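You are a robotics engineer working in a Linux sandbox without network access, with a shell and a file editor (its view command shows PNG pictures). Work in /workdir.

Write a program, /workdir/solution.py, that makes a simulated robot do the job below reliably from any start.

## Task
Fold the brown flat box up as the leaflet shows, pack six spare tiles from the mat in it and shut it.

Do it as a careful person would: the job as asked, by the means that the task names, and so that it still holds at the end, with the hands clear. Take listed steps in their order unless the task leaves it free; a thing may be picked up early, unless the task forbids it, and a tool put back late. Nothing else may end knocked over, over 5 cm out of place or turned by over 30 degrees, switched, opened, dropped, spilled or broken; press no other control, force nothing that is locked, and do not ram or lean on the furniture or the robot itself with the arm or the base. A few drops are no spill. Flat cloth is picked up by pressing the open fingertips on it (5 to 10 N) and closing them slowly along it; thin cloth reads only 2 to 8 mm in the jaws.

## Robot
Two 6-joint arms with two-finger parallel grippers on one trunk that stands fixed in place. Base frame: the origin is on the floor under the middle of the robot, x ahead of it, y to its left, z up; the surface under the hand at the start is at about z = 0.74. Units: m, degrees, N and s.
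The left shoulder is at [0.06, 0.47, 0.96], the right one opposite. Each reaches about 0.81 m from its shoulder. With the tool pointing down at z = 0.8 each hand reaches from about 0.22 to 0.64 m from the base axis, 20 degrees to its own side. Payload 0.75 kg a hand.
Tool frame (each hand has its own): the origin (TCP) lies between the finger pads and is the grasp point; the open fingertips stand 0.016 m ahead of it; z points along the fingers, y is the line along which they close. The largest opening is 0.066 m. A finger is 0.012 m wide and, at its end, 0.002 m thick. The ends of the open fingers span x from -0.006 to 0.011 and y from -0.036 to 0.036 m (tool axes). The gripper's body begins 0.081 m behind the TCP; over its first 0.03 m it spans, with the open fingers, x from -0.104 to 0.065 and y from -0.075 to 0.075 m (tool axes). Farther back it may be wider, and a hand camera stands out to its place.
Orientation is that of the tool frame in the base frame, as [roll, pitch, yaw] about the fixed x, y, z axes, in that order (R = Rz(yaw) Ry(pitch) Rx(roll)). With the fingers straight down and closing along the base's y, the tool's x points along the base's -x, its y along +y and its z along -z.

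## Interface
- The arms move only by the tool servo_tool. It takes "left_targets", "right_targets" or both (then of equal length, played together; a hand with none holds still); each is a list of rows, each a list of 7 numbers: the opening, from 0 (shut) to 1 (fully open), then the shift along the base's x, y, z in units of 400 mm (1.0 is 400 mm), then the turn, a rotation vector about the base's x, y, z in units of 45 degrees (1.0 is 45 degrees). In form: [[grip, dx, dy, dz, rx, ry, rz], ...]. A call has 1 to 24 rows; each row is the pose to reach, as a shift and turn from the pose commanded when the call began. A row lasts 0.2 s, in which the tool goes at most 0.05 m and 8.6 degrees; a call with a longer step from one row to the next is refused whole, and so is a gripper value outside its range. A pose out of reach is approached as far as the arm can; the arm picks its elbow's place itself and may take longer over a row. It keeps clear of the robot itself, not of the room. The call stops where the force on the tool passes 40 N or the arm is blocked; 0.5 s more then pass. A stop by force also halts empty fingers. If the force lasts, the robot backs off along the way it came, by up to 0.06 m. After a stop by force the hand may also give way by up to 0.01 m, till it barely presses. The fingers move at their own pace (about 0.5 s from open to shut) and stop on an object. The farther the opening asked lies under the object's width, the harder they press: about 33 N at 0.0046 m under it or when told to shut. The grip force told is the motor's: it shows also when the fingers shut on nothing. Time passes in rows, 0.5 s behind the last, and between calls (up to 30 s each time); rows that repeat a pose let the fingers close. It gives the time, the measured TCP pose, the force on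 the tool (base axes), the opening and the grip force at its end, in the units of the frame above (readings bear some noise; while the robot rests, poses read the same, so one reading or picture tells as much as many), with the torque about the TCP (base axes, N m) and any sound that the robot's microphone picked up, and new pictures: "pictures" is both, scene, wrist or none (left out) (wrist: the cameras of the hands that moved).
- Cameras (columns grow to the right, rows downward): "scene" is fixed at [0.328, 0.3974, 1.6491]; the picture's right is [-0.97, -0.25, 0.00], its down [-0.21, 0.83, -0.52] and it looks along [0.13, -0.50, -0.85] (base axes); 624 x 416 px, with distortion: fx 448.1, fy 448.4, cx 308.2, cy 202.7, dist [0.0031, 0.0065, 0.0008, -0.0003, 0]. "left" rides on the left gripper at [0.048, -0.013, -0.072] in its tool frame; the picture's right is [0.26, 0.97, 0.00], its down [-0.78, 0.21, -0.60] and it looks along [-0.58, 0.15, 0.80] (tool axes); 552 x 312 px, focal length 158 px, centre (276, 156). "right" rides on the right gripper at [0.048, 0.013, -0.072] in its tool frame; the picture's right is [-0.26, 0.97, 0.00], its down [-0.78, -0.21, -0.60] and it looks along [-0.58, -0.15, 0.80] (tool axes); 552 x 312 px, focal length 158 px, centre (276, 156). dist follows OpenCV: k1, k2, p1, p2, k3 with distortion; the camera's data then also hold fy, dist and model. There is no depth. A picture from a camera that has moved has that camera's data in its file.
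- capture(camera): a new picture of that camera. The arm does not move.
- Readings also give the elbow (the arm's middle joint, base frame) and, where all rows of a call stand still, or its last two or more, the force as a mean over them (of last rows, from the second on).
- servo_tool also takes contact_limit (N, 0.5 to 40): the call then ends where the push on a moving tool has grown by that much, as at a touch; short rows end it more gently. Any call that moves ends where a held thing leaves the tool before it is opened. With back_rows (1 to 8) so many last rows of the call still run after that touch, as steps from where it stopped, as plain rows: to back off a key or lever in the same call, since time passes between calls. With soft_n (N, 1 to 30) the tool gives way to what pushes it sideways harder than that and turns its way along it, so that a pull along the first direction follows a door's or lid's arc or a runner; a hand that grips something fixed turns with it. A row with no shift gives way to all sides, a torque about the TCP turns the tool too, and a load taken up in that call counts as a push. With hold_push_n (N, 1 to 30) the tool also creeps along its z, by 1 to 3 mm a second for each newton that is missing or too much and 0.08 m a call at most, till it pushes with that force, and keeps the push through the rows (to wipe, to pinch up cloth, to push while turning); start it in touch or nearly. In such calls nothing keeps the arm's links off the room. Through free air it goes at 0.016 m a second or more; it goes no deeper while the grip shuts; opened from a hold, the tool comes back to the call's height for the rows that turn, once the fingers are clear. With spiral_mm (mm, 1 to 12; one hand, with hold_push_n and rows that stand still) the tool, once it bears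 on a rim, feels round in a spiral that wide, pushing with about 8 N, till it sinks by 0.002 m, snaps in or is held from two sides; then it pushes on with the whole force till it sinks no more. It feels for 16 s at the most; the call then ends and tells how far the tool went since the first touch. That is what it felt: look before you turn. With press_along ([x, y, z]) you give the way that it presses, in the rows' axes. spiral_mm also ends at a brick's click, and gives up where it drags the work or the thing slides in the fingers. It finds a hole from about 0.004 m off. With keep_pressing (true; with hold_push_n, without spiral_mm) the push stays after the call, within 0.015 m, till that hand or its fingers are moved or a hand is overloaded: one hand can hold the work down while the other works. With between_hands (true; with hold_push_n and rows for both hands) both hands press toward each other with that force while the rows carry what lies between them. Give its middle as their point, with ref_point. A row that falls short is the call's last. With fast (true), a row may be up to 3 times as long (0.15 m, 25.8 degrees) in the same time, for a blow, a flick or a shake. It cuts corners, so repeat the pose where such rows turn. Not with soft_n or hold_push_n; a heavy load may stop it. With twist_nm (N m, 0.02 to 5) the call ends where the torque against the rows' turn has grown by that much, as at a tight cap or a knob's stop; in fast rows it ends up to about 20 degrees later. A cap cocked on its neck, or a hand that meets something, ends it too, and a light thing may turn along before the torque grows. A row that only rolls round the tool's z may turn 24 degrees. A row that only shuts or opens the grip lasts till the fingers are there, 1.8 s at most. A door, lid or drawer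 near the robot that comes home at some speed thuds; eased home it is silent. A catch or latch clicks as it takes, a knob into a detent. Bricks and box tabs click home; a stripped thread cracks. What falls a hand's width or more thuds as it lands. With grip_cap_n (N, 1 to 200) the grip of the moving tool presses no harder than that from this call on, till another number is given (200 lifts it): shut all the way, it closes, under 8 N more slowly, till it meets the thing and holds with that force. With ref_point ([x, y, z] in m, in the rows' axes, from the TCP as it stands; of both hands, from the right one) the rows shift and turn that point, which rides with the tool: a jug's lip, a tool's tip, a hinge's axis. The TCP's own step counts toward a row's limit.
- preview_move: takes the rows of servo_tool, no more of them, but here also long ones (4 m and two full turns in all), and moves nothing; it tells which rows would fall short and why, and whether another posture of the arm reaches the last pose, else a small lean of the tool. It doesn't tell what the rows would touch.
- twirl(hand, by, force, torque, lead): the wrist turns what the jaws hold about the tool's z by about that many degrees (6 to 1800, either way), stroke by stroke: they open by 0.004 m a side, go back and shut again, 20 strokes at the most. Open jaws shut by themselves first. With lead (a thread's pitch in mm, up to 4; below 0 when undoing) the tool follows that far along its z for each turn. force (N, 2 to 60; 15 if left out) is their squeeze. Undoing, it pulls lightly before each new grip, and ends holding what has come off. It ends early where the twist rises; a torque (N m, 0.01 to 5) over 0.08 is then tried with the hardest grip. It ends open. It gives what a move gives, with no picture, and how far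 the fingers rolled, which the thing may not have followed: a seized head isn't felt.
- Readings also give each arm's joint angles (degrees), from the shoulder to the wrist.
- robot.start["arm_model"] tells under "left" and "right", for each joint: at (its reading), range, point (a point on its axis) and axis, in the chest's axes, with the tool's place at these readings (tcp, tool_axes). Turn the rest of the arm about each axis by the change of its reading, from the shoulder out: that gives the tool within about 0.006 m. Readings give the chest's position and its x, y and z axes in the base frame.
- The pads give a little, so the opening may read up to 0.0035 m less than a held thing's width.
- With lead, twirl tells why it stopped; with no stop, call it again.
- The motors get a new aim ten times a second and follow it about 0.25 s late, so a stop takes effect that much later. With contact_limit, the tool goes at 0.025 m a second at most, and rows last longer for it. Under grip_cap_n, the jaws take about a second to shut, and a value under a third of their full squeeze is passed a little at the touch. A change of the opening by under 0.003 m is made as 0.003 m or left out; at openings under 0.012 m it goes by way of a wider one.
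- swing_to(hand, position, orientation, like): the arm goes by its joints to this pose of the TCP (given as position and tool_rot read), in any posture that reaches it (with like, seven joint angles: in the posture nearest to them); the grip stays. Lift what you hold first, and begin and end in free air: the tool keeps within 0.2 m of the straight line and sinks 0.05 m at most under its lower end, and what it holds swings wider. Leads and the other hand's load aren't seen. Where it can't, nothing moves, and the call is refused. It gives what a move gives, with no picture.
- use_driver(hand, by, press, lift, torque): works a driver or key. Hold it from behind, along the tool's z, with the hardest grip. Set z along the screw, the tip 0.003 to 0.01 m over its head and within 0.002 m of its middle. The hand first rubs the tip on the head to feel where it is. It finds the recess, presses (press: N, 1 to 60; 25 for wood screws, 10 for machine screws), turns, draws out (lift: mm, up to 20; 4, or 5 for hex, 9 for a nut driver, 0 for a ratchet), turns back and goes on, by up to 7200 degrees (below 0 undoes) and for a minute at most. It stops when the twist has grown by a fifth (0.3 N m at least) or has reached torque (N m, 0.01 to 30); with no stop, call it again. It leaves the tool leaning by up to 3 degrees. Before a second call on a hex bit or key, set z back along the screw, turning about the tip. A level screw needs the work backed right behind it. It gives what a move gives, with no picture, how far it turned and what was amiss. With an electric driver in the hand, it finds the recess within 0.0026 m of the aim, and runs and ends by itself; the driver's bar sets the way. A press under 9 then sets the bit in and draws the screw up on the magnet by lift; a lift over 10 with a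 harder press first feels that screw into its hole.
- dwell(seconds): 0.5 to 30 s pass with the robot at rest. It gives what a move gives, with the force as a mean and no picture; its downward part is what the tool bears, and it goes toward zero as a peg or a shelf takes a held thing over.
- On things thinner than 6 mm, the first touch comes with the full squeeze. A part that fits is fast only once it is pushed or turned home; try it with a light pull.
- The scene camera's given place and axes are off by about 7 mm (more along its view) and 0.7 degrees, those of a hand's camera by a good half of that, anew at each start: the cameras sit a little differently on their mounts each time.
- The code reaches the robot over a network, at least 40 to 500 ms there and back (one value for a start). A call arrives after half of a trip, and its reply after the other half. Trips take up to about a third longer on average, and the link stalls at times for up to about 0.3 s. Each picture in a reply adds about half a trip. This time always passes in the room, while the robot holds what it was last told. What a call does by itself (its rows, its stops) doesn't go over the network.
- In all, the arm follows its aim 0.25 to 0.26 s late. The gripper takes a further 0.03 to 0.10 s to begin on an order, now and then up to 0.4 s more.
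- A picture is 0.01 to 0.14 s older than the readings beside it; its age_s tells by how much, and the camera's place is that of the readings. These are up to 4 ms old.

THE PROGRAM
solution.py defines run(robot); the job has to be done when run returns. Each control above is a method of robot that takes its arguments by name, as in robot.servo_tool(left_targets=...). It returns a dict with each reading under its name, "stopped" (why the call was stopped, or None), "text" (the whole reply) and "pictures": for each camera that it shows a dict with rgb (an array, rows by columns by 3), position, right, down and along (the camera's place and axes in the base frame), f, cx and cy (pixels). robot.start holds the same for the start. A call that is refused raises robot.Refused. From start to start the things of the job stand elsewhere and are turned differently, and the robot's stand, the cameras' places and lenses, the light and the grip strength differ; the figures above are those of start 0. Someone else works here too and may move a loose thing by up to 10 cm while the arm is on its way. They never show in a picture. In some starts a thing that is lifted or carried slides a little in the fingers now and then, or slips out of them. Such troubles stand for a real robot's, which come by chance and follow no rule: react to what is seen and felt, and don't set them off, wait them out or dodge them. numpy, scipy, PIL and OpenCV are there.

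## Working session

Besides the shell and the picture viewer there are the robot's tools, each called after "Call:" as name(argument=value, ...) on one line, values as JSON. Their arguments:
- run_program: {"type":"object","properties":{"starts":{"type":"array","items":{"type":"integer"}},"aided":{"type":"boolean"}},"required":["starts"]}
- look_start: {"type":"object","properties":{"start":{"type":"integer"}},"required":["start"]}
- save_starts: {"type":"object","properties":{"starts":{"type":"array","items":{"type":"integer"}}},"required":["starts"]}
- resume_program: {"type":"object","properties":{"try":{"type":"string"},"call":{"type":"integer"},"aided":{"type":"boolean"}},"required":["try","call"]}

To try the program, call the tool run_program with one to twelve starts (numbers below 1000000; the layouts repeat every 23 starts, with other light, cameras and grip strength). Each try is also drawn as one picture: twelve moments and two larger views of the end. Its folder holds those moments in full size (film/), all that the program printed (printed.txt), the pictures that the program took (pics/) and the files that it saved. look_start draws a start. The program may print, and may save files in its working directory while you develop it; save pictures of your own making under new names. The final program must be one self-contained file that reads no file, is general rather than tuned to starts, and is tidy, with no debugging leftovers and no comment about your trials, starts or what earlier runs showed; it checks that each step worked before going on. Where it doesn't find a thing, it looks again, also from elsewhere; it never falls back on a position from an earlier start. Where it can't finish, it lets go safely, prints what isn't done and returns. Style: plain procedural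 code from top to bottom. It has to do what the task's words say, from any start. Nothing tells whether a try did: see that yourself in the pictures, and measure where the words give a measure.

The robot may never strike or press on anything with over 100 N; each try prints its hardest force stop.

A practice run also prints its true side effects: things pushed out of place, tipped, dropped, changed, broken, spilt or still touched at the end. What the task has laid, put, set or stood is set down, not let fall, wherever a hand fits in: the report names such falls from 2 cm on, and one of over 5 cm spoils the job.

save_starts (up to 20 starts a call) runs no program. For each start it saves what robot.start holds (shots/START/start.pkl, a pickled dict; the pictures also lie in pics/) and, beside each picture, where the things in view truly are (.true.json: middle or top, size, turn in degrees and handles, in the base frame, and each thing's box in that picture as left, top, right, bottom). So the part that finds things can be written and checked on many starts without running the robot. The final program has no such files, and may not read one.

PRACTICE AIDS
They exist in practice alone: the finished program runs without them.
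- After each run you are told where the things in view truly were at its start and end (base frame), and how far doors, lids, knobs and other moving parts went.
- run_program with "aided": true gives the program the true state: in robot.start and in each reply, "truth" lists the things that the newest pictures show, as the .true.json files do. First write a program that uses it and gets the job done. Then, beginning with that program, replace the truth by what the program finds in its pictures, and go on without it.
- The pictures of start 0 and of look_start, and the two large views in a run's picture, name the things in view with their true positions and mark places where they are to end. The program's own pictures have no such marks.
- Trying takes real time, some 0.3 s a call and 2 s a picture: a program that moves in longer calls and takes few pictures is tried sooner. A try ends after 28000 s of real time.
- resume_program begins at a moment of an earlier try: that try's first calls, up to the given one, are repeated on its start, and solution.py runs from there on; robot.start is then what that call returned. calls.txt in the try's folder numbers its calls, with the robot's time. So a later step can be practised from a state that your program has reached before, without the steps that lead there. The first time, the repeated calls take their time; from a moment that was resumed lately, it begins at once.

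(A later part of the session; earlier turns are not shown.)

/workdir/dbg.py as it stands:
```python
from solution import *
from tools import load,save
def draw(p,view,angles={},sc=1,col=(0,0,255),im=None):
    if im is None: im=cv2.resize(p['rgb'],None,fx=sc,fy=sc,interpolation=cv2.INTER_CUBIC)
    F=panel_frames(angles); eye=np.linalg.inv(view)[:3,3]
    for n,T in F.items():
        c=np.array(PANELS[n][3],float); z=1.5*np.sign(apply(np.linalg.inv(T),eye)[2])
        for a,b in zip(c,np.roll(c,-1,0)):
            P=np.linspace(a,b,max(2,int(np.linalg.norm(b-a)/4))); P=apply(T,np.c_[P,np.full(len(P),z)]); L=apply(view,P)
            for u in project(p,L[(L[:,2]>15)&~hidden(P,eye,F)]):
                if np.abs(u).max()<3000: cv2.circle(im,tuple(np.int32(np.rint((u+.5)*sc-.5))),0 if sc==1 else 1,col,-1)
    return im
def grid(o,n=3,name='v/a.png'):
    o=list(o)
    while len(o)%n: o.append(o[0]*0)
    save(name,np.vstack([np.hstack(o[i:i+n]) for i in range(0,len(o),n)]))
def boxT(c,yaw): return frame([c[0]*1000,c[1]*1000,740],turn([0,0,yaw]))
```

```bash
cd /workdir; cat src/c_job.py
```

```text
# ---------------------------------------------------------------- poses and looks
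CAMERA_SIDE = (1, -1)


def tool_pose(point, z, y, at=TIP):
    z = unit(z)
    y = unit(np.asarray(y, float) - z * (z @ y))
    R = np.c_[np.cross(y, z), y, z]
    return frame(np.asarray(point, float) - R @ at, R)


def hinge_frame(rig, name):
    """Origin on the middle of the hinge, x along the flap as it lies flat, z up from the panel that carries it."""
    parent, at, axis, _ = PANELS[name]
    out = np.array([-axis[1], axis[0], 0.0])
    return box_pose(rig) @ panel_frames(fold_angles(rig))[parent] @ frame([*at, 0], np.c_[out, np.cross([0, 0, 1], out), [0, 0, 1]])


def across(x, z, axis, flip, gap=0, y=0, skew=0):
    """A hand that closes across a hinge, in the hinge's frame: inner fingertip at x, y, z; at axis 90 upright, over 90 leaning inward."""
    a = np.radians(axis)
    closing = flip * np.array([-np.sin(a), 0, np.cos(a)])
    return tool_pose([x, y, z], turn(closing * flip * skew) @ [-np.cos(a), 0, -np.sin(a)], closing, TIP + [0, flip * gap / 2, 0])


def fingertip(rig, hand, side=0):
    return apply(true_pose(rig, hand), TIP + [0, side * rig.arms[hand].gap / 2, 0])


def angle_of(rig, name):
    return rig.state[SLOT[name]]


def set_after(angle):
    """Where a crease comes to rest after it has been bent this far."""
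    return 0.585 * max(0, angle - 11.6)


def inspect(rig, hand, shift=3, twist=1.5, **folds):
    """Looks at the box, which may have moved by about this much, with the hand's camera; failing that, with the others too."""
    doubt(rig, 'box', [shift, shift, 0, 0, 0, twist])
    for name, spread in folds.items():
        doubt(rig, name, spread)
    for camera in (hand, 'scene', hand):
        if observe(rig, camera) and camera == hand:
            return
        doubt(rig, 'box', [2 * shift, 2 * shift, 0, 0, 0, 2 * twist])
    raise Unfinished('the box was lost from sight')


def travel(rig, hand, T, gap=None, clear=75):
    """Goes to a pose by way of free air above the work."""
    now = aimed_pose(rig, hand)
    rise = [max(0, TABLE + clear - apply(P, [TIP + [0, 33, 0], TIP - [0, 33, 0]])[:, 2].min()) for P in (now, T)]
    if rise[0] > 3:
        go(rig, hand, moved(now, [0, 0, rise[0]]), pace=(25, 5))
    swing(rig, hand, moved(T, [0, 0, rise[1]]), gap)
    if rise[1] > 3:
        learn_trail(rig.arms[hand])
        go(rig, hand, T)
    settle(rig, hand, T, rounds=2)


def place(rig, hand, T, gap=None):
    go(rig, hand, T, gap)
    settle(rig, hand, T, rounds=2)


def easiest(rig, hand, options, path):
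    return min(options, key=lambda option: strain(rig.arms[hand], path(option)))


# ---------------------------------------------------------------- sliding the box
def carry_along(rig, before, after):
    """The box has gone along with a hand."""
    B = after @ np.linalg.inv(before) @ box_pose(rig)
    slot = SLOT['box']
    rig.state[slot[:2]] = B[:2, 3]
    rig.state[slot[5]] += rotvec(after[:3, :3] @ before[:3, :3].T)[2]


def flat_pose(spot):
    return frame([spot[0], spot[1], TABLE], turn([0, 0, spot[2]]))


def way_to(rig, goal):
    now = rig.state[SLOT['box']][[0, 1, 5]]
    way = np.array(goal, float) - now
    way[2] = (way[2] + 180) % 360 - 180
    return now, way


def drag_box(rig, goal):
    """Presses two fingertips on the base and drags the blank, unturned, till its middle is at goal."""
    for _ in range(4):
        now, way = way_to(rig, [*goal, 0])
        if np.linalg.norm(way[:2]) < 10:
            return
        grip = easiest(rig, 'right', [tool_pose([0, 0, THICK], [0, 0, -1], turn([0, 0, a]) @ [1, 0, 0]) for a in range(0, 360, 90)],
                       lambda G: [box_pose(rig) @ G, moved(box_pose(rig) @ G, [*way[:2], 0])])
        travel(rig, 'right', moved(box_pose(rig) @ grip, [0, 0, 70]), 66)
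        inspect(rig, 'right')
        start, push = box_pose(rig) @ grip, {'right': ([0, 0, -10], TIP)}
        place(rig, 'right', moved(start, [0, 0, 6]))
        go(rig, 'right', start, push=push, rest=1)
        before, end = true_pose(rig, 'right'), moved(start, [*way_to(rig, [*goal, 0])[1][:2], 0])
        go(rig, 'right', end, pace=(10, 4), push=push)
        carry_along(rig, before, true_pose(rig, 'right'))
        go(rig, 'right', moved(end, [0, 0, 70]))
        inspect(rig, 'right', 3 + 0.05 * np.linalg.norm(way[:2]), 3)
        note(rig, 'right', 'dragged')
    raise Unfinished('the blank would not slide to its place')


def move_box(rig, goal, side='sideR', via=()):
    """Pinches a raised side and slides the box to goal: x, y and yaw."""
    for _ in range(3):
        now, way = way_to(rig, goal)
        if np.linalg.norm(way[:2]) < 10 and abs(way[2]) < 4:
            return
        spots = [now + way_to(rig, spot)[1] for spot in (*via, goal)]
        grip = easiest(rig, 'right', [tool_pose([*PANELS[side][1], 15], [0, 0, -1], [flip, 0, 0]) for flip in CAMERA_SIDE],
                       lambda G: [flat_pose(spot) @ G for spot in (now, *spots)])
        travel(rig, 'right', moved(box_pose(rig) @ grip, [0, 0, 55]), 62)
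        inspect(rig, 'right')
        place(rig, 'right', box_pose(rig) @ grip)
        glide(rig, {'right': [(box_pose(rig) @ grip, gap) for gap in (45, 30, 15, 0)]}, rest=2, grip_cap_n=20)
        before, spots = true_pose(rig, 'right'), [way_to(rig, goal)[0]] + spots
        path = [a + (b - a) * part for a, b in zip(spots, spots[1:]) for part in np.linspace(0, 1, 2 + int(abs(b[2] - a[2]) / 15))[1:]]
        glide(rig, {'right': [(flat_pose(spot) @ grip, 0) for spot in path]}, pace=(10, 4))
        carry_along(rig, before, true_pose(rig, 'right'))
        end = flat_pose(path[-1]) @ grip
        glide(rig, {'right': [(end, 20), (end, 40), (end, 62), (end, 62), (moved(end, [0, 0, 55]), 62)]})
        inspect(rig, 'right', 5, 4, **{side: 3})
        note(rig, 'right', 'moved')
        via = ()
    raise Unfinished('the box would not slide to its place')


# ---------------------------------------------------------------- holding the box
def hold_down(rig, hand, spot, lean):
    """Presses the shut fingertips on the flat card at spot, the hand leaning toward the lid by so many degrees."""
    along = turn([-lean, 0, 0]) @ [0, 0, -1]
    grip = easiest(rig, hand, [tool_pose([*spot, THICK], along, closing) for closing in ([1, 0, 0], [-1, 0, 0], [0, 1, 0], [0, -1, 0])],
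                   lambda G: [box_pose(rig) @ G])
    travel(rig, hand, moved(box_pose(rig) @ grip, [0, 0, 65]), 0)
    place(rig, hand, moved(box_pose(rig) @ grip, [0, 0, 6]))
    go(rig, hand, box_pose(rig) @ grip, push={hand: ([0, 0, -10], TIP)}, rest=1)


def let_go(rig, hand, gap=None, rise=70):
    if gap is not None:
        go(rig, hand, aimed_pose(rig, hand), gap, rest=3)
    go(rig, hand, moved(aimed_pose(rig, hand), [0, 0, rise]))


# ---------------------------------------------------------------- creases
STEEP = 134


def lever(rig, tool, keys, pace=(5, 3), **options):
    """With the right hand's inner fingertip pressing inside the hinge, goes through keys of (axis, expected gap, opening asked)."""
    arm, (flip, skew) = rig.arms['right'], tool.stance
    poses = [(tool.hinge @ across(-tool.inset, 1.5, axis, flip, gap, skew=skew * max(0, axis - 95) / 37), asked) for axis, gap, asked in keys]
    glide(rig, {'right': poses}, pace=pace, rest=1, push={'right': (tool.hinge[:3, :3] @ tool.push, TIP + [0, flip * arm.gap / 2, 0])}, **options)
    felt = arm.force @ tool.hinge[:3, :3]
    tool.push = tool.push + 0.6 * (felt - np.clip(felt, [-8, -8, tool.press - 3], [13, 8, tool.press + 3]))


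def jaw_gap(inset, length, axis, angle):
    """The opening at which the jaws hold a flap at this angle."""
    a, b = np.radians(axis), np.radians(angle)
    return np.where(b < a, inset * np.sin(a) + length * np.sin(np.minimum(a - b, np.pi / 2)) + 2, inset * np.sin(b) / np.cos(b - a))


def take_edge(rig, tool, axis, span):
    tool.push, tool.press, wide = np.array([0, 0, -10.0]), 20, min(FULL_GAP, span + 12)
    lever(rig, tool, [(axis, wide, wide)], grip_cap_n=8)
    lever(rig, tool, [(axis, span, span - 4), (axis, span, span - 10)])
    note(rig, 'right', 'shut')


def leave_edge(rig, tool, axis):
    tool.push = np.array([0, 0, -1.0])
    lever(rig, tool, [(axis, rig.arms['right'].gap, rig.arms['right'].gap), (axis - 4, FULL_GAP, FULL_GAP)], (6, 4))
    go(rig, 'right', tool.hinge @ across(-tool.inset, 7, 92, tool.stance[0], FULL_GAP))


def level_axis(span):
    """The lean at which one fingertip is on the card and the other just above the table."""
    return 90.4 - np.degrees(THICK / span)


def break_crease(rig, tool, length, axes):
    """Clamps a flat flap by its edge and tips it up past the point where its crease gives."""
    arm, level = rig.arms['right'], level_axis(tool.inset + length)
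    take_edge(rig, tool, level, tool.inset + length)
    gap, tool.press = arm.gap, 27
    tool.push += [0, 0, -6]
    lever(rig, tool, [(level, gap, gap - 4)])
    tool.push += [-6, 0, 0]
    lever(rig, tool, [(level, gap - 1, gap - 10)] * 2, grip_cap_n=17)
    note(rig, 'right', 'clamped')
    for step, axis in enumerate(axes):
        asked = gap - 11 - 2 * step
        lever(rig, tool, [(axis, arm.gap - 1.5, asked)])
        note(rig, 'right', 'tipped')
    held = arm.gap > asked + 0.7
    leave_edge(rig, tool, axis)
    return held


def fold_over(rig, tool, length, angle, reach):
    """Leans the hand and shuts the jaws step by step on a flap's edge. Returns how far the flap went."""
    arm, axis = rig.arms['right'], 90
    least = float(jaw_gap(tool.inset, length, STEEP, reach)) - 1 if reach < STEEP else 0
    take_edge(rig, tool, axis, tool.inset + length * np.cos(np.radians(angle)))
    if angle < 20:
        tool.push += [-3, 0, 0]
    for _ in range(12):
        axis, gap = min(STEEP, axis + 11), arm.gap
        lever(rig, tool, [(axis, max(0, gap - 4), min(gap - 3, max(least, gap - 11)) if axis < STEEP else max(least, gap - 11))])
        note(rig, 'right', 'lean')
        if arm.gap < 2 or (axis == STEEP and gap - arm.gap < 2):
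            break
    reached = 0 if arm.gap < 2 else np.argmin(np.abs(jaw_gap(tool.inset, length, axis, np.arange(170)) - arm.gap))
    leave_edge(rig, tool, axis)
    return reached


def lever_path(hinge, stance):
    return [hinge @ across(-20, 0, axis, stance[0], 40, skew=stance[1] * (axis - 95) / 37) for axis in (90, STEEP)]


def crease_flap(rig, name, length, wanted, slack=4):
    """With one fingertip inside a hinge and the other at the flap's edge, levers the flap up, stroke by stroke,
    till the jaws can shut on it and fold it so far over that it comes to rest at the wanted angle."""
    stance = easiest(rig, 'right', [(flip, skew) for skew in (0, 20, -20) for flip in CAMERA_SIDE], lambda s: lever_path(hinge_frame(rig, name), s))
    reach = wanted / 0.585 + 11.6
    last_inset = max(20, (length * np.sin(np.radians(reach - STEEP)) + 3) / np.sin(np.radians(STEEP)))
    pose = lambda inset, z, axis=90: hinge_frame(rig, name) @ across(-inset, z, axis, stance[0], FULL_GAP)
    travel(rig, 'right', pose(12, 70), FULL_GAP)
    inspect(rig, 'right')
    for _ in range(7):
        angle = angle_of(rig, name)
        if angle > wanted - slack:
            return
        inset = min(last_inset, FULL_GAP - 8 - length * np.cos(np.radians(angle)))
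        axis = level_axis(inset + length) if angle < 6 else 90
        place(rig, 'right', pose(inset, 20, axis), FULL_GAP)
        inspect(rig, 'right', 1, 0.5)
        place(rig, 'right', pose(inset, 7, axis))
        tool = SimpleNamespace(hinge=hinge_frame(rig, name), stance=stance, inset=inset)
        if angle < 6 and break_crease(rig, tool, length, (108, 123) if name == 'rim' else (108,)):
            angle = 9
        if angle >= 6:
            angle = max(angle, set_after(fold_over(rig, tool, length, angle, reach)))
        go(rig, 'right', pose(inset, 55))
        believe(rig, name, angle, 7)
        inspect(rig, 'right', 4, 3, **({'inner': 3} if name == 'rim' else {}))
        note(rig, 'right', 'rest')
        if inset == last_inset and angle_of(rig, name) > 60:
            last_inset += 0.9 * (wanted - angle_of(rig, name))
    raise Unfinished('the %s would not take a crease' % name)


def at_ear(name, roll, z, flip):
    sx, sy = (1 if name[-1] == 'R' else -1), (1 if name[0] == 'b' else -1)
    return frame([sx * 101.5, sy * 70.7, z], turn([0, 0, sx * sy * roll])) @ tool_pose([0, sy * 39, 0], [0, 0, -1], [flip, 0, 0])


def crease_ear(rig, name):
    """Pinches an ear from above near its end and rolls it in so far that it comes to rest square to its side."""
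    pose, top = lambda roll, z, flip: box_pose(rig) @ at_ear(name, roll, z, flip), 163
    for _ in range(3):
        start = max(0, angle_of(rig, name))
        flip = easiest(rig, 'right', CAMERA_SIDE, lambda f: [pose(roll, 25, f) for roll in np.linspace(start, top, 5)])
        travel(rig, 'right', pose(start, 70, flip), 50)
        inspect(rig, 'right')
        place(rig, 'right', pose(start, 25, flip))
        glide(rig, {'right': [(pose(start, 25, flip), gap) for gap in (30, 15, 0)]}, rest=2, grip_cap_n=25)
        note(rig, 'right', 'pinched')
        glide(rig, {'right': [(pose(roll, 25, flip), 0) for roll in np.linspace(start, top, 12)[1:]]}, pace=(10, 7), rest=1)
        note(rig, 'right', 'rolled')
        glide(rig, {'right': [(pose(roll, 25, flip), gap) for roll, gap in ((145, 0), (125, 0), (105, 0), (88, 0), (88, 25), (88, 50))]}, pace=(10, 7), rest=1)
        go(rig, 'right', pose(88, 75, flip))
        believe(rig, name, 84, 7)
        inspect(rig, 'right', 2, 1, **{PANELS[name][0]: 2})
        note(rig, 'right', 'rest')
        if angle_of(rig, name) > 80:
            return
    raise Unfinished('an ear would not take a crease')


def crease_ears(rig):
    for side, x in (('R', -75), ('L', 45)):
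        park(rig, 'right')
        hold_down(rig, 'left', (x, -148), -38)
        for ear in ('bear', 'fear'):
            crease_ear(rig, ear + side)
        let_go(rig, 'left')
        park(rig, 'left')


# ---------------------------------------------------------------- the front wall
# Strokes of the left hand: keys of (x, z, axis, opening) for the lower fingertip in the hinge's frame, and the force that they take.
LIFT = [(43.2 * np.cos(_a) + 22 * np.cos(_b), 43.2 * np.sin(_a) + 22 * np.sin(_b), np.degrees(_b), 0)
        for _a, _b in np.radians([(0, 54), (20, 57), (40, 60), (58, 62)])]
SCOOP = [([(84, 9, 56, 66), (62, 10, 55, 66), (58, 16, 54, 60), (57, 17, 54, 25), LIFT[0], LIFT[0]], None),
         (LIFT[1:], (-3, 0, 3)),
         ([(*LIFT[-1][:3], 30), (*LIFT[-1][:3], 66), (62, 30, 56, 66), (58, 7, 54, 66), (34, 7, 53, 66)], None),
         ([(17, 24, 53, 66), (7, 33, 53, 66)], (-3, 0, 0)),
         ([(30, 24, 54, 66), (66, 28, 56, 66)], None)]
ROLL = [([(96, 30, 57, 35), (80, 30, 56, 35)], None),
        ([(51, 37, 55, 35), (26, 40, 54, 35)], (-3, 0, -1)),
        ([(4, 36, 54, 35)], (-3, 0, -1)),
        ([(3, 22, 54, 42)], (-1, 0, -4)),
        ([(3, 10, 54, 44)], (-1, 0, -4)),
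        ([(3, 9, 54, 30), (3, 9, 54, 20)], (0, 0, -1))]


def at_front(hinge, key, stance, y):
    return hinge @ across(*key[:3], stance[0], -key[3], y=y, skew=stance[1])


def front_stance(rig):
    return easiest(rig, 'left', [(flip, skew) for skew in (0, 12, -12) for flip in (-1,)],
                   lambda stance: [at_front(hinge_frame(rig, 'front'), key, stance, y) for strokes, y in ((SCOOP, 0), (ROLL, -50)) for keys, _ in strokes for key in keys])


def play_front(rig, strokes, stance, y, squeeze):
    hinge = hinge_frame(rig, 'front')
    place(rig, 'left', at_front(hinge, strokes[0][0][0], stance, y), strokes[0][0][0][3])
    for keys, force in strokes:
        push = {'left': (hinge[:3, :3] @ force, TIP)} if force else {}
        glide(rig, {'left': [(at_front(hinge, key, stance, y), key[3]) for key in keys]}, pace=(6, 4), push=push, grip_cap_n=squeeze, rest=2)
        look2(rig, ['left', 'right']); note(rig, 'left', 'front'); print('     lower tip', apply(np.linalg.inv(hinge), fingertip(rig, 'left', -stance[0])), keys[-1])


def crease_front(rig):
    """While the right hand holds the base, the left pinches the raised inner wall and lifts the front wall by it,
    then gets a finger under the front wall and pushes it upright."""
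    stance = front_stance(rig)
    for _ in range(4):
        travel(rig, 'left', at_front(hinge_frame(rig, 'front'), (85, 55, 58, 66), stance, 0), FULL_GAP, clear=55)
        inspect(rig, 'left')
        note(rig, 'left', 'seen')
        if angle_of(rig, 'front') > 35:
            return
        play_front(rig, SCOOP, stance, 0, 15)
        believe(rig, 'front', 45, 8)
        for name, spread in dict(inner=3, rim=10).items():
            doubt(rig, name, spread)
    raise Unfinished('the front wall would not rise')


def at_wall(x, y, z, flip, gap=0):
    """The upright right hand across the front wall, in the box's frame; the outer fingertip is at x, y, z."""
    return tool_pose([x, y, z], turn([0, 8, 0]) @ [0, 0, -1], [0, flip, 0], TIP - [0, flip * gap / 2, 0])


def roll_front(rig):
    """The left hand rolls the inner wall over the ears and holds it; the right presses it down and squeezes it to the front wall."""
    play_front(rig, ROLL, front_stance(rig), -50, 10)
    for name, (angle, spread) in dict(front=(83, 3), rim=(88, 5), inner=(24, 8), fearL=(89, 1), fearR=(89, 1), sideL=(90, 1), sideR=(90, 1)).items():
        believe(rig, name, angle, spread)
    let_go(rig, 'right')
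    pose = lambda y, z, gap: (box_pose(rig) @ at_wall(55, y, z, 1, gap), gap)
    travel(rig, 'right', *pose(-92, 75, 66))
    inspect(rig, 'right', 4, 2)
    place(rig, 'right', *pose(-88, 55, 38))
    go(rig, 'right', *pose(-87, 8, 38), pace=(6, 4), push={'right': ([0, 0, -4], TIP)}, rest=1, grip_cap_n=200)
    glide(rig, {'right': [pose(-78, 7, gap) for gap in (33, 28, 23, 18, 12, 6, 0)]}, rest=3)
    return finish_roll(rig)


def finish_roll(rig):
    rolled = rig.arms['right'].gap < 14
    go(rig, 'left', aimed_pose(rig, 'left'), 50, rest=2)
    go(rig, 'left', aimed_pose(rig, 'left') @ frame([0, 0, -70]))
    park(rig, 'left')
    let_go(rig, 'right', 36)
    return rolled


def seat_tabs(rig):
    """Presses on the rim till the inner wall's tabs click into their slots."""
    for name, angle in dict(front=90, rim=78, inner=102, fearL=90, fearR=90, sideL=90, sideR=90).items():
        believe(rig, name, angle, 5 if name in ('rim', 'inner') else 0.01)
    pose = lambda z, flip: box_pose(rig) @ tool_pose([0, -69.5, z], [0, 0, -1], [flip, 0, 0])
    flip = easiest(rig, 'right', CAMERA_SIDE, lambda f: [pose(50, f)])
    for force in (10, 16, 22):
        travel(rig, 'right', pose(85, flip), FULL_GAP)
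        inspect(rig, 'right', 4, 2)
        note(rig, 'right', 'above rim')
        place(rig, 'right', pose(54, flip))
        go(rig, 'right', pose(46, flip), push={'right': ([0, 0, -force], TIP)}, rest=3)
        note(rig, 'right', 'pressed')
        go(rig, 'right', pose(85, flip))
        if rig.clicks >= 2:
            for name in ('front', 'rim', 'inner'):
                believe(rig, name, 90, 0.01)
            return True
    return False
```

```bash
cd /workdir; cat src/d_tiles.py src/e_lid.py src/dev.py exp.py
```

```text
# ---------------------------------------------------------------- tiles
TILE = (45.0, 18.0)
MAT_TOP = 8.0
SLOTS = [(x, y) for y in (-17, 41) for x in (53, 0, -53)]


def redness(picture):
    """About 0.45 on tiles, -0.3 on the mat and 0 elsewhere; then where the picture is not hidden by the robot."""
    L = np.log(cv2.GaussianBlur(picture['rgb'].astype(np.float32), (0, 0), 0.8) + 12)
    red, clear = L[..., 0] - 1.5 * L[..., 1] + 0.5 * L[..., 2], prepare(picture)[..., 3]
    return np.dstack([red - np.median(red[clear > 0]), clear])


def from_above(rig, camera, picture, image, xs, ys, height):
    """The image laid on a level grid: rows go along x, columns along y."""
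    X, Y = np.meshgrid(xs, ys, indexing='ij')
    local = apply(np.linalg.inv(camera_pose(rig, camera)), np.dstack([X, Y, np.full(X.shape, TABLE + height)]))
    pixels = np.where(local[..., 2:] > 20, np.clip(project(picture, local), -9, 9999), -9)
    return cv2.remap(image, pixels.astype(np.float32), None, cv2.INTER_LINEAR)


def square_kernel(yaw, step):
    axis = np.arange(-int(40 / step), int(40 / step) + 1) * step
    X, Y = np.meshgrid(axis, axis, indexing='ij')
    c, s = np.cos(np.radians(yaw)), np.sin(np.radians(yaw))
    out = np.maximum(np.abs(c * X + s * Y), np.abs(c * Y - s * X)) - TILE[0] / 2
    inside, ring = np.clip(-out / 2, 0, 1) * (0.3 + np.exp(out / 5)), np.clip(out / 2, 0, 1) * np.clip((6 - out) / 2, 0, 1)
    return (inside / inside.sum() - 0.6 * ring / ring.sum()).astype(np.float32)


def find_tiles(rig, camera, picture, middle, reach, step=1.5):
    """The tiles in a square of the table, as (x, y, yaw, height of what they lie on)."""
    image, found = redness(picture), []
    xs, ys = (c + np.arange(-reach - 40, reach + 40, step) for c in middle[:2])
    yaws = np.arange(0, 90, 5.0)
    for level in (MAT_TOP, THICK / 2):
        top, foot = (from_above(rig, camera, picture, image, xs, ys, level + z) for z in (TILE[1], 0))
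        red = [np.where(v[..., 1] > 0.5, np.clip((v[..., 0] - 0.08) / 0.2, 0, 1), 0.4) for v in (top, foot)]
        solid = np.minimum(*red).astype(np.float32)
        green = cv2.blur((foot[..., 0] * foot[..., 1] < -0.13).astype(np.float32), (int(80 / step),) * 2)
        scores = np.array([cv2.filter2D(solid, -1, square_kernel(yaw, step)) for yaw in yaws])
        best = cv2.GaussianBlur(scores.max(0), (0, 0), 0.7)
        while best.max() > 0.5:
            i, j = np.unravel_index(best.argmax(), best.shape)
            best[np.hypot(*np.meshgrid(xs - xs[i], ys - ys[j], indexing='ij')) < 41] = 0
            yaw = np.degrees(np.angle(np.exp(20 * scores[:, i, j] + 4j * np.radians(yaws)).sum())) / 4
            if (green[i, j] > 0.12) == (level == MAT_TOP) and all(np.hypot(xs[i] - t[0], ys[j] - t[1]) > 30 for t in found):
                found.append(np.array([xs[i], ys[j], yaw, level]))
    return found


def tile_frame(tile, quarter=0):
    return frame([tile[0], tile[1], TABLE + tile[3]], turn([0, 0, tile[2] + 90 * quarter]))


def nearest_tile(rig, hand, spot, reach, packed=()):
    """Looks with the hand's camera for the loose tile nearest to a spot."""
    tiles = find_tiles(rig, hand, look(rig, hand), spot, reach, 1 if reach < 150 else 2)
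    tiles = [t for t in tiles if all(np.hypot(*(t - slot_place(rig, slot))[:2]) > 22 for slot in packed)]
    return min(tiles, key=lambda t: np.hypot(*(t[:2] - spot[:2])), default=None)


def slot_place(rig, slot):
    return np.array([*apply(box_pose(rig), [*slot, 0])[:2], rig.state[SLOT['box'][5]], THICK])


def park(rig, hand):
    travel(rig, hand, frame([300, 290, 950] if hand == 'left' else [300, -400, 930], DOWN), FULL_GAP)


def carry_tile(rig, hand, tile, goal, quarters, packed):
    """Takes a tile and sets it down at goal(), turned by one of these quarter turns. False if the tile was not found or was lost."""
    arm, up = rig.arms[hand], [0, 0, 60]
    grip = lambda pitch: tool_pose([0, 0, 6], turn([0, pitch, 0]) @ [0, 0, -1], [0, 1, 0])
    path = lambda a, b, pitch: [moved(tile_frame(spot, quarter) @ grip(pitch), up) for spot, quarter in ((tile, a), (goal(), b))]
    for _ in range(3):
        for pitch in (0, 14, 28):
            a, b = easiest(rig, hand, [(a, b) for a in range(4) for b in quarters], lambda ab: path(*ab, pitch))
            if strain(arm, path(a, b, pitch)) < 0.6:
                break
        travel(rig, hand, path(a, b, pitch)[0], FULL_GAP, clear=60)
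        seen = nearest_tile(rig, hand, tile, 130, packed)
        if seen is None:
            return False
        seen[2] = tile[2] + (seen[2] - tile[2] + 45) % 90 - 45
        tile, off = seen, np.hypot(*(seen - tile)[:2])
        if off < 25:
            break
    above, over = path(a, b, pitch)
    place(rig, hand, moved(above, [0, 0, -35]))
    go(rig, hand, moved(above, -np.array(up)), pace=(8, 4))
    go(rig, hand, aimed_pose(rig, hand), 0, rest=4, grip_cap_n=25)
    note(rig, hand, 'gripped')
    if abs(arm.gap - TILE[0]) > 5 or not glide(rig, {hand: [(above, 0), (over, 0)]}, pace=(15, 6)) or abs(arm.gap - TILE[0]) > 5:
        let_go(rig, hand, FULL_GAP, 60 if true_pose(rig, hand)[2, 3] < TABLE + 60 else 0)
        return False
    place(rig, hand, moved(path(a, b, pitch)[1], [0, 0, -12]))
    go(rig, hand, moved(path(a, b, pitch)[1], [0, 0, -62]), pace=(7, 4), rest=1)
    note(rig, hand, 'lowered')
    go(rig, hand, aimed_pose(rig, hand), TILE[0] + 7, rest=3)
    go(rig, hand, moved(aimed_pose(rig, hand), [0, 0, 70]), pace=(10, 4))
    return True


def pack_tiles(rig):
    """The left hand brings each tile from the mat to where the right hand reaches it; the right hand lays it in the box."""
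    packed, ferry = [], np.array([350, -55, 25, 0.0])
    for _ in range(14):
        if len(packed) == len(SLOTS):
            return
        slot = SLOTS[len(packed)]
        tile = nearest_tile(rig, 'left', ferry, 380, packed)
        if tile is None:
            break
        if np.hypot(*(tile[:2] - rig.arms['right'].points[1][:2])) > 570:
            park(rig, 'right')
            carried = carry_tile(rig, 'left', tile, lambda: ferry, range(4), packed)
            park(rig, 'left')
            if not carried:
                continue
            tile = ferry
        if carry_tile(rig, 'right', tile, lambda: slot_place(rig, slot), (0, 2), packed):
            inspect(rig, 'right')
            laid = nearest_tile(rig, 'right', slot_place(rig, slot), 40, packed)
            tilenote(rig, laid, slot)
            if laid is not None and np.hypot(*(laid - slot_place(rig, slot))[:2]) < 10:
                packed.append(slot)
    raise Unfinished('only %d tiles are in the box' % len(packed))


# ---------------------------------------------------------------- the lid
def polar(radius, angle, centre=(0, 0)):
    return centre[0] + radius * np.cos(np.radians(angle)), centre[1] + radius * np.sin(np.radians(angle))


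def at_back(xz, axis, flip=1):
    """The right hand behind the box, its fingertips at x, z from the back wall's hinge; in the box's frame."""
    return frame([0, 74, THICK / 2], turn([0, 0, 90])) @ across(*xz, axis, flip)


def at_tuck(back):
    return at_back(polar(21, 55 + back, polar(181.3, back)), 57 + 0.84 * back)


def on_lid(rise, radius=95):
    """The right hand's shut fingertips on the lid, which stands so many degrees open."""
    return at_back(polar(radius, 178 - rise, (0, 43.3)), 62)


def at_wing(rise, angle):
    """The left hand's shut fingertips on the left wing as it stands at this angle."""
    out, deep = polar(22, angle - 6)
    y, z = polar(deep, 270 - rise, polar(98, 180 - rise, (74, 44.8)))
    back = np.array([-0.47, -0.7, 0.53])
    return tool_pose([-96.9 - out, y, z], -back, np.cross(back, [0, 0, 1]))


def at_flap(y, z):
    return tool_pose([0, y, z], turn([50, 0, 0]) @ [0, 0, -1], [-1, 0, 0])


SIDE_GRIP = tool_pose([-101.5, -25, 26], turn([40, 0, 0]) @ [0, 0, -1], [1, 0, 0])


def raise_back(rig):
    """While the left hand holds a side, the right lifts the lid by its flap till the back wall has its crease."""
    B = lambda: box_pose(rig)
    travel(rig, 'right', moved(B() @ at_tuck(0), [0, 0, 60]), FULL_GAP)
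    inspect(rig, 'right', tuck=3)
    travel(rig, 'left', moved(B() @ SIDE_GRIP, [0, 0, 55]), 50)
    inspect(rig, 'left')
    place(rig, 'left', B() @ SIDE_GRIP)
    glide(rig, {'left': [(B() @ SIDE_GRIP, gap) for gap in (35, 20, 0)]}, rest=2, grip_cap_n=30)
    go(rig, 'left', true_pose(rig, 'left'), push={'left': ([0, 0, -9], TIP)}, rest=1)
    note(rig, 'left', 'held')
    inspect(rig, 'right')
    place(rig, 'right', B() @ at_tuck(0) @ frame([0, 0, -25]), 30)
    place(rig, 'right', B() @ at_tuck(0))
    glide(rig, {'right': [(B() @ at_tuck(0), gap) for gap in (20, 10, 0)]}, rest=2, grip_cap_n=12)
    note(rig, 'right', 'pinch')
    glide(rig, {'right': [(B() @ at_tuck(back), 0) for back in range(10, 90, 11)]}, pace=(10, 4))
    look2(rig, ['left', 'right']); note(rig, 'right', 'lifted')
    glide(rig, {'right': [(B() @ at_tuck(back), gap) for back, gap in ((76, 0), (65, 0), (54, 0), (43, 0), (43, 20), (43, 40))]}, pace=(10, 4), rest=2)
    go(rig, 'right', B() @ at_tuck(43) @ frame([0, 0, -40]))
    believe(rig, 'back', 43, 5)
    inspect(rig, 'right', 3, 1, lid=4, tuck=4)
    note(rig, 'right', 'rest')


# ---- dev
import pickle
np.set_printoptions(precision=1,suppress=True,linewidth=170)
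LOG=[]; RESUME=None
SHORT={'right side':'sideR','left side':'sideL','right front ear':'fearR','left front ear':'fearL','right back ear':'bearR','left back ear':'bearL','front wall':'front','wall top':'rim','inner wall':'inner','back wall':'back','lid':'lid','lid flap':'tuck','right lid wing':'wingR','left lid wing':'wingL'}
def truth(rig):
    T={t['name'].replace('brown flat box','').strip():t for t in rig.reply.get('truth',[])}
    return T.get(''),{SHORT.get(k,k):t['now'] for k,t in T.items() if 'now' in t}
def cheat(rig,s=2):
    b,a=truth(rig)
    believe(rig,'box',[b['centre'][0]*1000,b['centre'][1]*1000,740,0,0,b['yaw']],[s,s,.2,.03,.03,s/3])
def tipof(rig,h,s=0):
    return apply(np.linalg.inv(box_pose(rig))@true_pose(rig,h),TIP+[0,s*rig.arms[h].gap/2,0])
def show(rig,h,tag=''):
    b,a=truth(rig); r=rig.reply
    print(rig.robot.n,tag,'F',rig.arms[h].force@box_pose(rig)[:3,:3],'gap %.1f/%.0f'%(rig.arms[h].gap,r[h+'_grasp_force']),'tips',tipof(rig,h,1),tipof(rig,h,-1),
          ' '.join('%s=%.0f'%(k,v) for k,v in a.items() if abs(v)>.6),
          ('box',(np.array(b['centre'])*1000-rig.state[:3]).round().tolist(),round((b['yaw']-rig.state[5]+180)%360-180),b['tilt']) if b else '')
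class Spy:
    def __init__(s,robot): s.r=robot; s.start=robot.start; s.n=0; s.Refused=robot.Refused; s.rig=None
    def __getattr__(s,name):
        def f(**k):
            r=getattr(s.r,name)(**k); s.n+=1
            ex=[l for l in r['text'].split('\n') if not l.startswith(('left_','right_','chest','t:','left joints','right joints','stops so'))]
            if ex and name!='capture': print('  call',s.n,' | '.join(ex)[:260])
            g=s.rig
            LOG.append(dict(n=s.n,name=name,k=k,r=r,state=g.state.copy(),cov=g.cov.astype(np.float32) if r.get('pictures') else None,arms={h:dict(command=a.command,aim=a.aim,lag=a.lag,trail=a.trail.copy(),grip=a.grip) for h,a in g.arms.items()}))
            return r
        return f
def observe(rig,cam,least=.35):
    p=look(rig,cam); rig.reply={**rig.reply,'truth':LOG[-1]['r'].get('truth',[])}; f=see_box(rig,cam,p,least); LOG[-1]['after']=rig.state.copy(); LOG[-1]['fit']=f and (f['used'],f['quality'])
    LOG[-1]['truth']=truth(rig)
    if FIX:
        b,a=truth(rig)
        for k,v in a.items():
            if k in SLOT and abs(v-rig.state[SLOT[k]])>7 and rig.cov[SLOT[k],SLOT[k]]>.05: print('   FIX',rig.robot.n,k,round(v),round(rig.state[SLOT[k]])); believe(rig,k,v,3)
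        if b and (np.linalg.norm(np.array(b['centre'][:2])*1000-rig.state[:2])>12 or abs((b['yaw']-rig.state[5]+180)%360-180)>5): print('   FIX box',rig.robot.n); cheat(rig); return True
    return f
FIX=True
def run(robot):
    spy=Spy(robot)
    if RESUME:
        import glob
        rig=pickle.load(open(glob.glob('/workdir/runs/%s*/mark%d.pkl'%RESUME)[0],'rb')); rig.robot=spy; spy.n=RESUME[1]; rig.__dict__.setdefault('carrying',False); rig.__dict__.setdefault('clicks',0)
    else: rig=set_up(spy)
    spy.rig=rig
    try: experiment(rig)
    except Unfinished as e: print('UNFINISHED',e)
    finally: mark(rig,'end'); pickle.dump((robot.start,LOG,rig.state,rig.cov),open('log.pkl','wb'))
def lean(azim,tilt,roll=0): return turn([0,0,azim])@turn([0,-tilt,0])@DOWN@turn([0,0,roll])
def pose(point,z,y,at=TIP):
    z=unit(z); y=unit(np.asarray(y,float)-z*(z@y)); R=np.c_[np.cross(y,z),y,z]
    return frame(np.asarray(point,float)-R@at,R)
def hinge(rig,name):
    """frame: origin on the hinge's middle, x out along the flap when flat, z up, in the world"""
    parent,at,axis,_=PANELS[name]; out=np.array([-axis[1],axis[0],0.])
    return box_pose(rig)@panel_frames(fold_angles(rig))[parent]@frame([*at,0],np.c_[out,np.cross([0,0,1],out),[0,0,1]])
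def hp(x,z,axis,flip,gap=0,y=0):
    """hand in hinge frame; axis = angle of the hand's back from the flat flap's direction; tip at gap/2 toward the inside"""
    a=np.radians(axis); return pose([x,y,z],[-np.cos(a),0,-np.sin(a)],flip*np.array([-np.sin(a),0,np.cos(a)]),TIP+[0,flip*gap/2,0])
def mark(rig,tag=''):
    r=rig.robot; rig.robot=None; pickle.dump(rig,open('mark%d.pkl'%r.n,'wb')); rig.robot=r; tag is None or print('MARK',r.n,tag)
def note(rig,h,tag=''):
    b,a=truth(rig); r=rig.reply; e=fold_angles(rig)
    print(rig.robot.n,'t%.0f'%r['t'],tag,'F',(rig.arms[h].force@box_pose(rig)[:3,:3]).round().astype(int),'gap %.1f/%.0f'%(rig.arms[h].gap,r[h+'_grasp_force']),'tip',tipof(rig,h).round().astype(int),
          ' '.join('%s=%.0f(%.0f)'%(k,v,e[k]) for k,v in a.items() if k in e and (abs(v)>1.5 or abs(e[k])>3) and (abs(v-SEEN.get(k,(0,0))[0])>2 or abs(e[k]-SEEN.get(k,(0,0))[1])>2)),
          'box%s%+d t%s'%((np.array(b['centre'][:2])*1000-rig.state[:2]).round().astype(int),round((b['yaw']-rig.state[5]+180)%360-180),b['tilt']) if b else '')
    mark(rig,None); SEEN.update({k:(v,e[k]) for k,v in a.items() if k in e})
SEEN={}
def begin(rig):
    cheat(rig)
    for k in HANDS: see_fingers(rig,k,rig.robot.start['pictures'][k])
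    swing(rig,'left',frame([300,300,1000],DOWN))
def tilenote(rig,laid,slot):
    B=np.linalg.inv(box_pose(rig)); T=[apply(B,np.array(t['centre'])*1000).round().astype(int).tolist() for t in LOG[-1]['r'].get('truth',[]) if 'tile' in t['name']]
    print(rig.robot.n,'slot',slot,'seen',None if laid is None else apply(B,[*laid[:2],0])[:2].round(),'true',[t for t in T if abs(t[0])<110 and abs(t[1])<80]); mark(rig,None)
def look2(rig,cams=('scene',)):
    T={}
    for cam in cams:
        look(rig,cam); T.update({t['name']:t for t in LOG[-1]['r'].get('truth',[])})
    rig.reply={**rig.reply,'truth':list(T.values())}
RESUME=('062',705)
def experiment(rig):
    h='right'; B=lambda: box_pose(rig)
    believe(rig,'back',90.5,.5); believe(rig,'lid',40,3); inspect(rig,'left',5,2); note(rig,h,'seen')
    go(rig,'left',moved(aimed_pose(rig,'left'),B()[:3,:3]@[-45,-25,0]),0)
    swing(rig,'left',moved(B()@at_wing(49,20),B()[:3,:3]@[-35,-30,0]),0)
    inspect(rig,'left',1,.5); look2(rig,('left','right')); note(rig,h,'e48')
    place(rig,'left',B()@at_wing(49,20))
    glide(rig,{'left':[(B()@at_wing(49,a),0) for a in (40,60,80,95)]},pace=(5,4),rest=1); look2(rig,('left','right')); note(rig,'left','wing in')
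    for e in (41,34,26):
        glide(rig,{'left':[(B()@at_wing(e+2,95),0)],h:[(B()@on_lid(e,105),0)]},pace=(4,4),rest=1); look2(rig,('left','right')); note(rig,'left','e%d'%e)
    go(rig,'left',moved(aimed_pose(rig,'left'),B()[:3,:3]@[-25,-40,15])); look2(rig,('left','right','scene')); note(rig,h,'left away')
```

```bash
cd /workdir; ls runs | tail -15; cat tools.py; cat fits.py; cat sheet.py
```

```text
049_start14
050_start14
051_start14
052_start14
053_start12
054_start12
055_start12
056_start12
057_start12
058_start12
059_start12
060_start12
061_start12
062_start12
063_start12
import json,pickle,cv2,numpy as np
def load(path):
    p=json.load(open(path+'.json')); p={k:(np.array(v) if isinstance(v,list) else v) for k,v in p.items()}
    p['rgb']=cv2.imread(path+'.png')[:,:,::-1].copy(); return p
def proj(p,P):
    d=np.asarray(P)-p['position']; z=d@p['along']; x=d@p['right']/z; y=d@p['down']/z
    if 'dist' in p:
        k1,k2,p1,p2,k3=p['dist']; r=x*x+y*y; s=1+k1*r+k2*r*r+k3*r**3
        x,y=x*s+2*p1*x*y+p2*(r+2*x*x),y*s+p1*(r+2*y*y)+2*p2*x*y
    return np.stack([p['cx']+p['f']*x,p['cy']+p.get('fy',p['f'])*y],-1)
def top(p,c,yaw,xr=(-.17,.17),yr=(-.2,.32),res=.0005,z=.743):
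    X,Y=np.meshgrid(np.arange(*xr,res),np.arange(yr[1],yr[0],-res)); y=np.radians(yaw)
    P=np.stack([c[0]+X*np.cos(y)-Y*np.sin(y),c[1]+X*np.sin(y)+Y*np.cos(y),X*0+z],-1)
    u=proj(p,P).astype(np.float32)-.5
    return cv2.remap(p['rgb'],u[...,0],u[...,1],cv2.INTER_CUBIC)
def save(n,im): cv2.imwrite(n,im[:,:,::-1])
import sys,glob,pickle,types
from dbg import *
def openrun(r):
    run=sorted(glob.glob('runs/%03d_*'%int(r)))[-1] if r!='l' else sorted(glob.glob('runs/*'))[-1]
    if '/' in str(r): run=r
    st,L,s,c=pickle.load(open(run+'/log.pkl','rb'))
    if 'arm_model' not in st or 'pictures' not in st or len(st['pictures'])<3:
        rig=pickle.load(open(sorted(glob.glob(run+'/mark*.pkl'))[0],'rb'))
    else: rig=set_up(types.SimpleNamespace(start=st))
    r=st
    for e in L:
        if 'left_position' in e['r']: r=e['r']
        e['prev']=r
    return rig,L
def restore(rig,e,after=False):
    take_reply(rig,e['prev']); rig.state=e['after' if after and 'after' in e else 'state'].copy()
    if e['cov'] is not None: rig.cov=e['cov'].astype(float)
if __name__=='__main__':
    rig,L=openrun(sys.argv[1]); want=[int(a) for a in sys.argv[2:]]; o=[]
    caps=[e for e in L if e['r'].get('pictures')]
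    if not want: print([(e['n'],list(e['r']['pictures'])[0][0],e.get('fit') and '%d/%.2f'%e['fit']) for e in caps])
    for e in caps:
        if e['n'] in want:
            restore(rig,e,True)
            for cam,p in e['r']['pictures'].items():
                sc=1.5 if len(want)<=4 else 1
                im=draw(p,np.linalg.inv(camera_pose(rig,cam))@box_pose(rig),fold_angles(rig),sc)
                im=cv2.resize(im,(int(552*sc),int(312*sc)),interpolation=cv2.INTER_AREA); cv2.putText(im,'%d %s'%(e['n'],e.get('fit') and '%d/%.2f'%e['fit']),(3,18),0,.6,(0,0,255),2); o.append(im)
    if o: grid(o,2 if len(want)<=4 else 3)
import sys,glob,cv2,numpy as np
run=sorted(glob.glob('runs/%03d_*'%int(sys.argv[1])))[-1] if sys.argv[1]!='l' else sorted(glob.glob('runs/*'))[-1]
pat=sys.argv[2] if len(sys.argv)>2 else '*'
lo=int(sys.argv[3]) if len(sys.argv)>3 else 1; hi=int(sys.argv[4]) if len(sys.argv)>4 else 9999
f=[x for x in sorted(glob.glob(run+'/pics/*_%s.png'%pat),key=lambda x:int(x.split('/')[-1].split('_')[0])) if lo<=int(x.split('/')[-1].split('_')[0])<=hi][:12]
o=[]
for x in f:
    im=cv2.imread(x); im=cv2.resize(im,(552,312)) if im.shape[0]==312 else cv2.copyMakeBorder(cv2.resize(im,(468,312),interpolation=cv2.INTER_AREA),0,0,42,42,0)
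    cv2.putText(im,x.split('/')[-1][:-4],(3,18),0,.6,(255,0,0),2); o.append(im)
while len(o)%3: o.append(o[0]*0)
cv2.imwrite('v/a.png',np.vstack([np.hstack(o[i:i+3]) for i in range(0,len(o),3)])); print(run,len(f))
```

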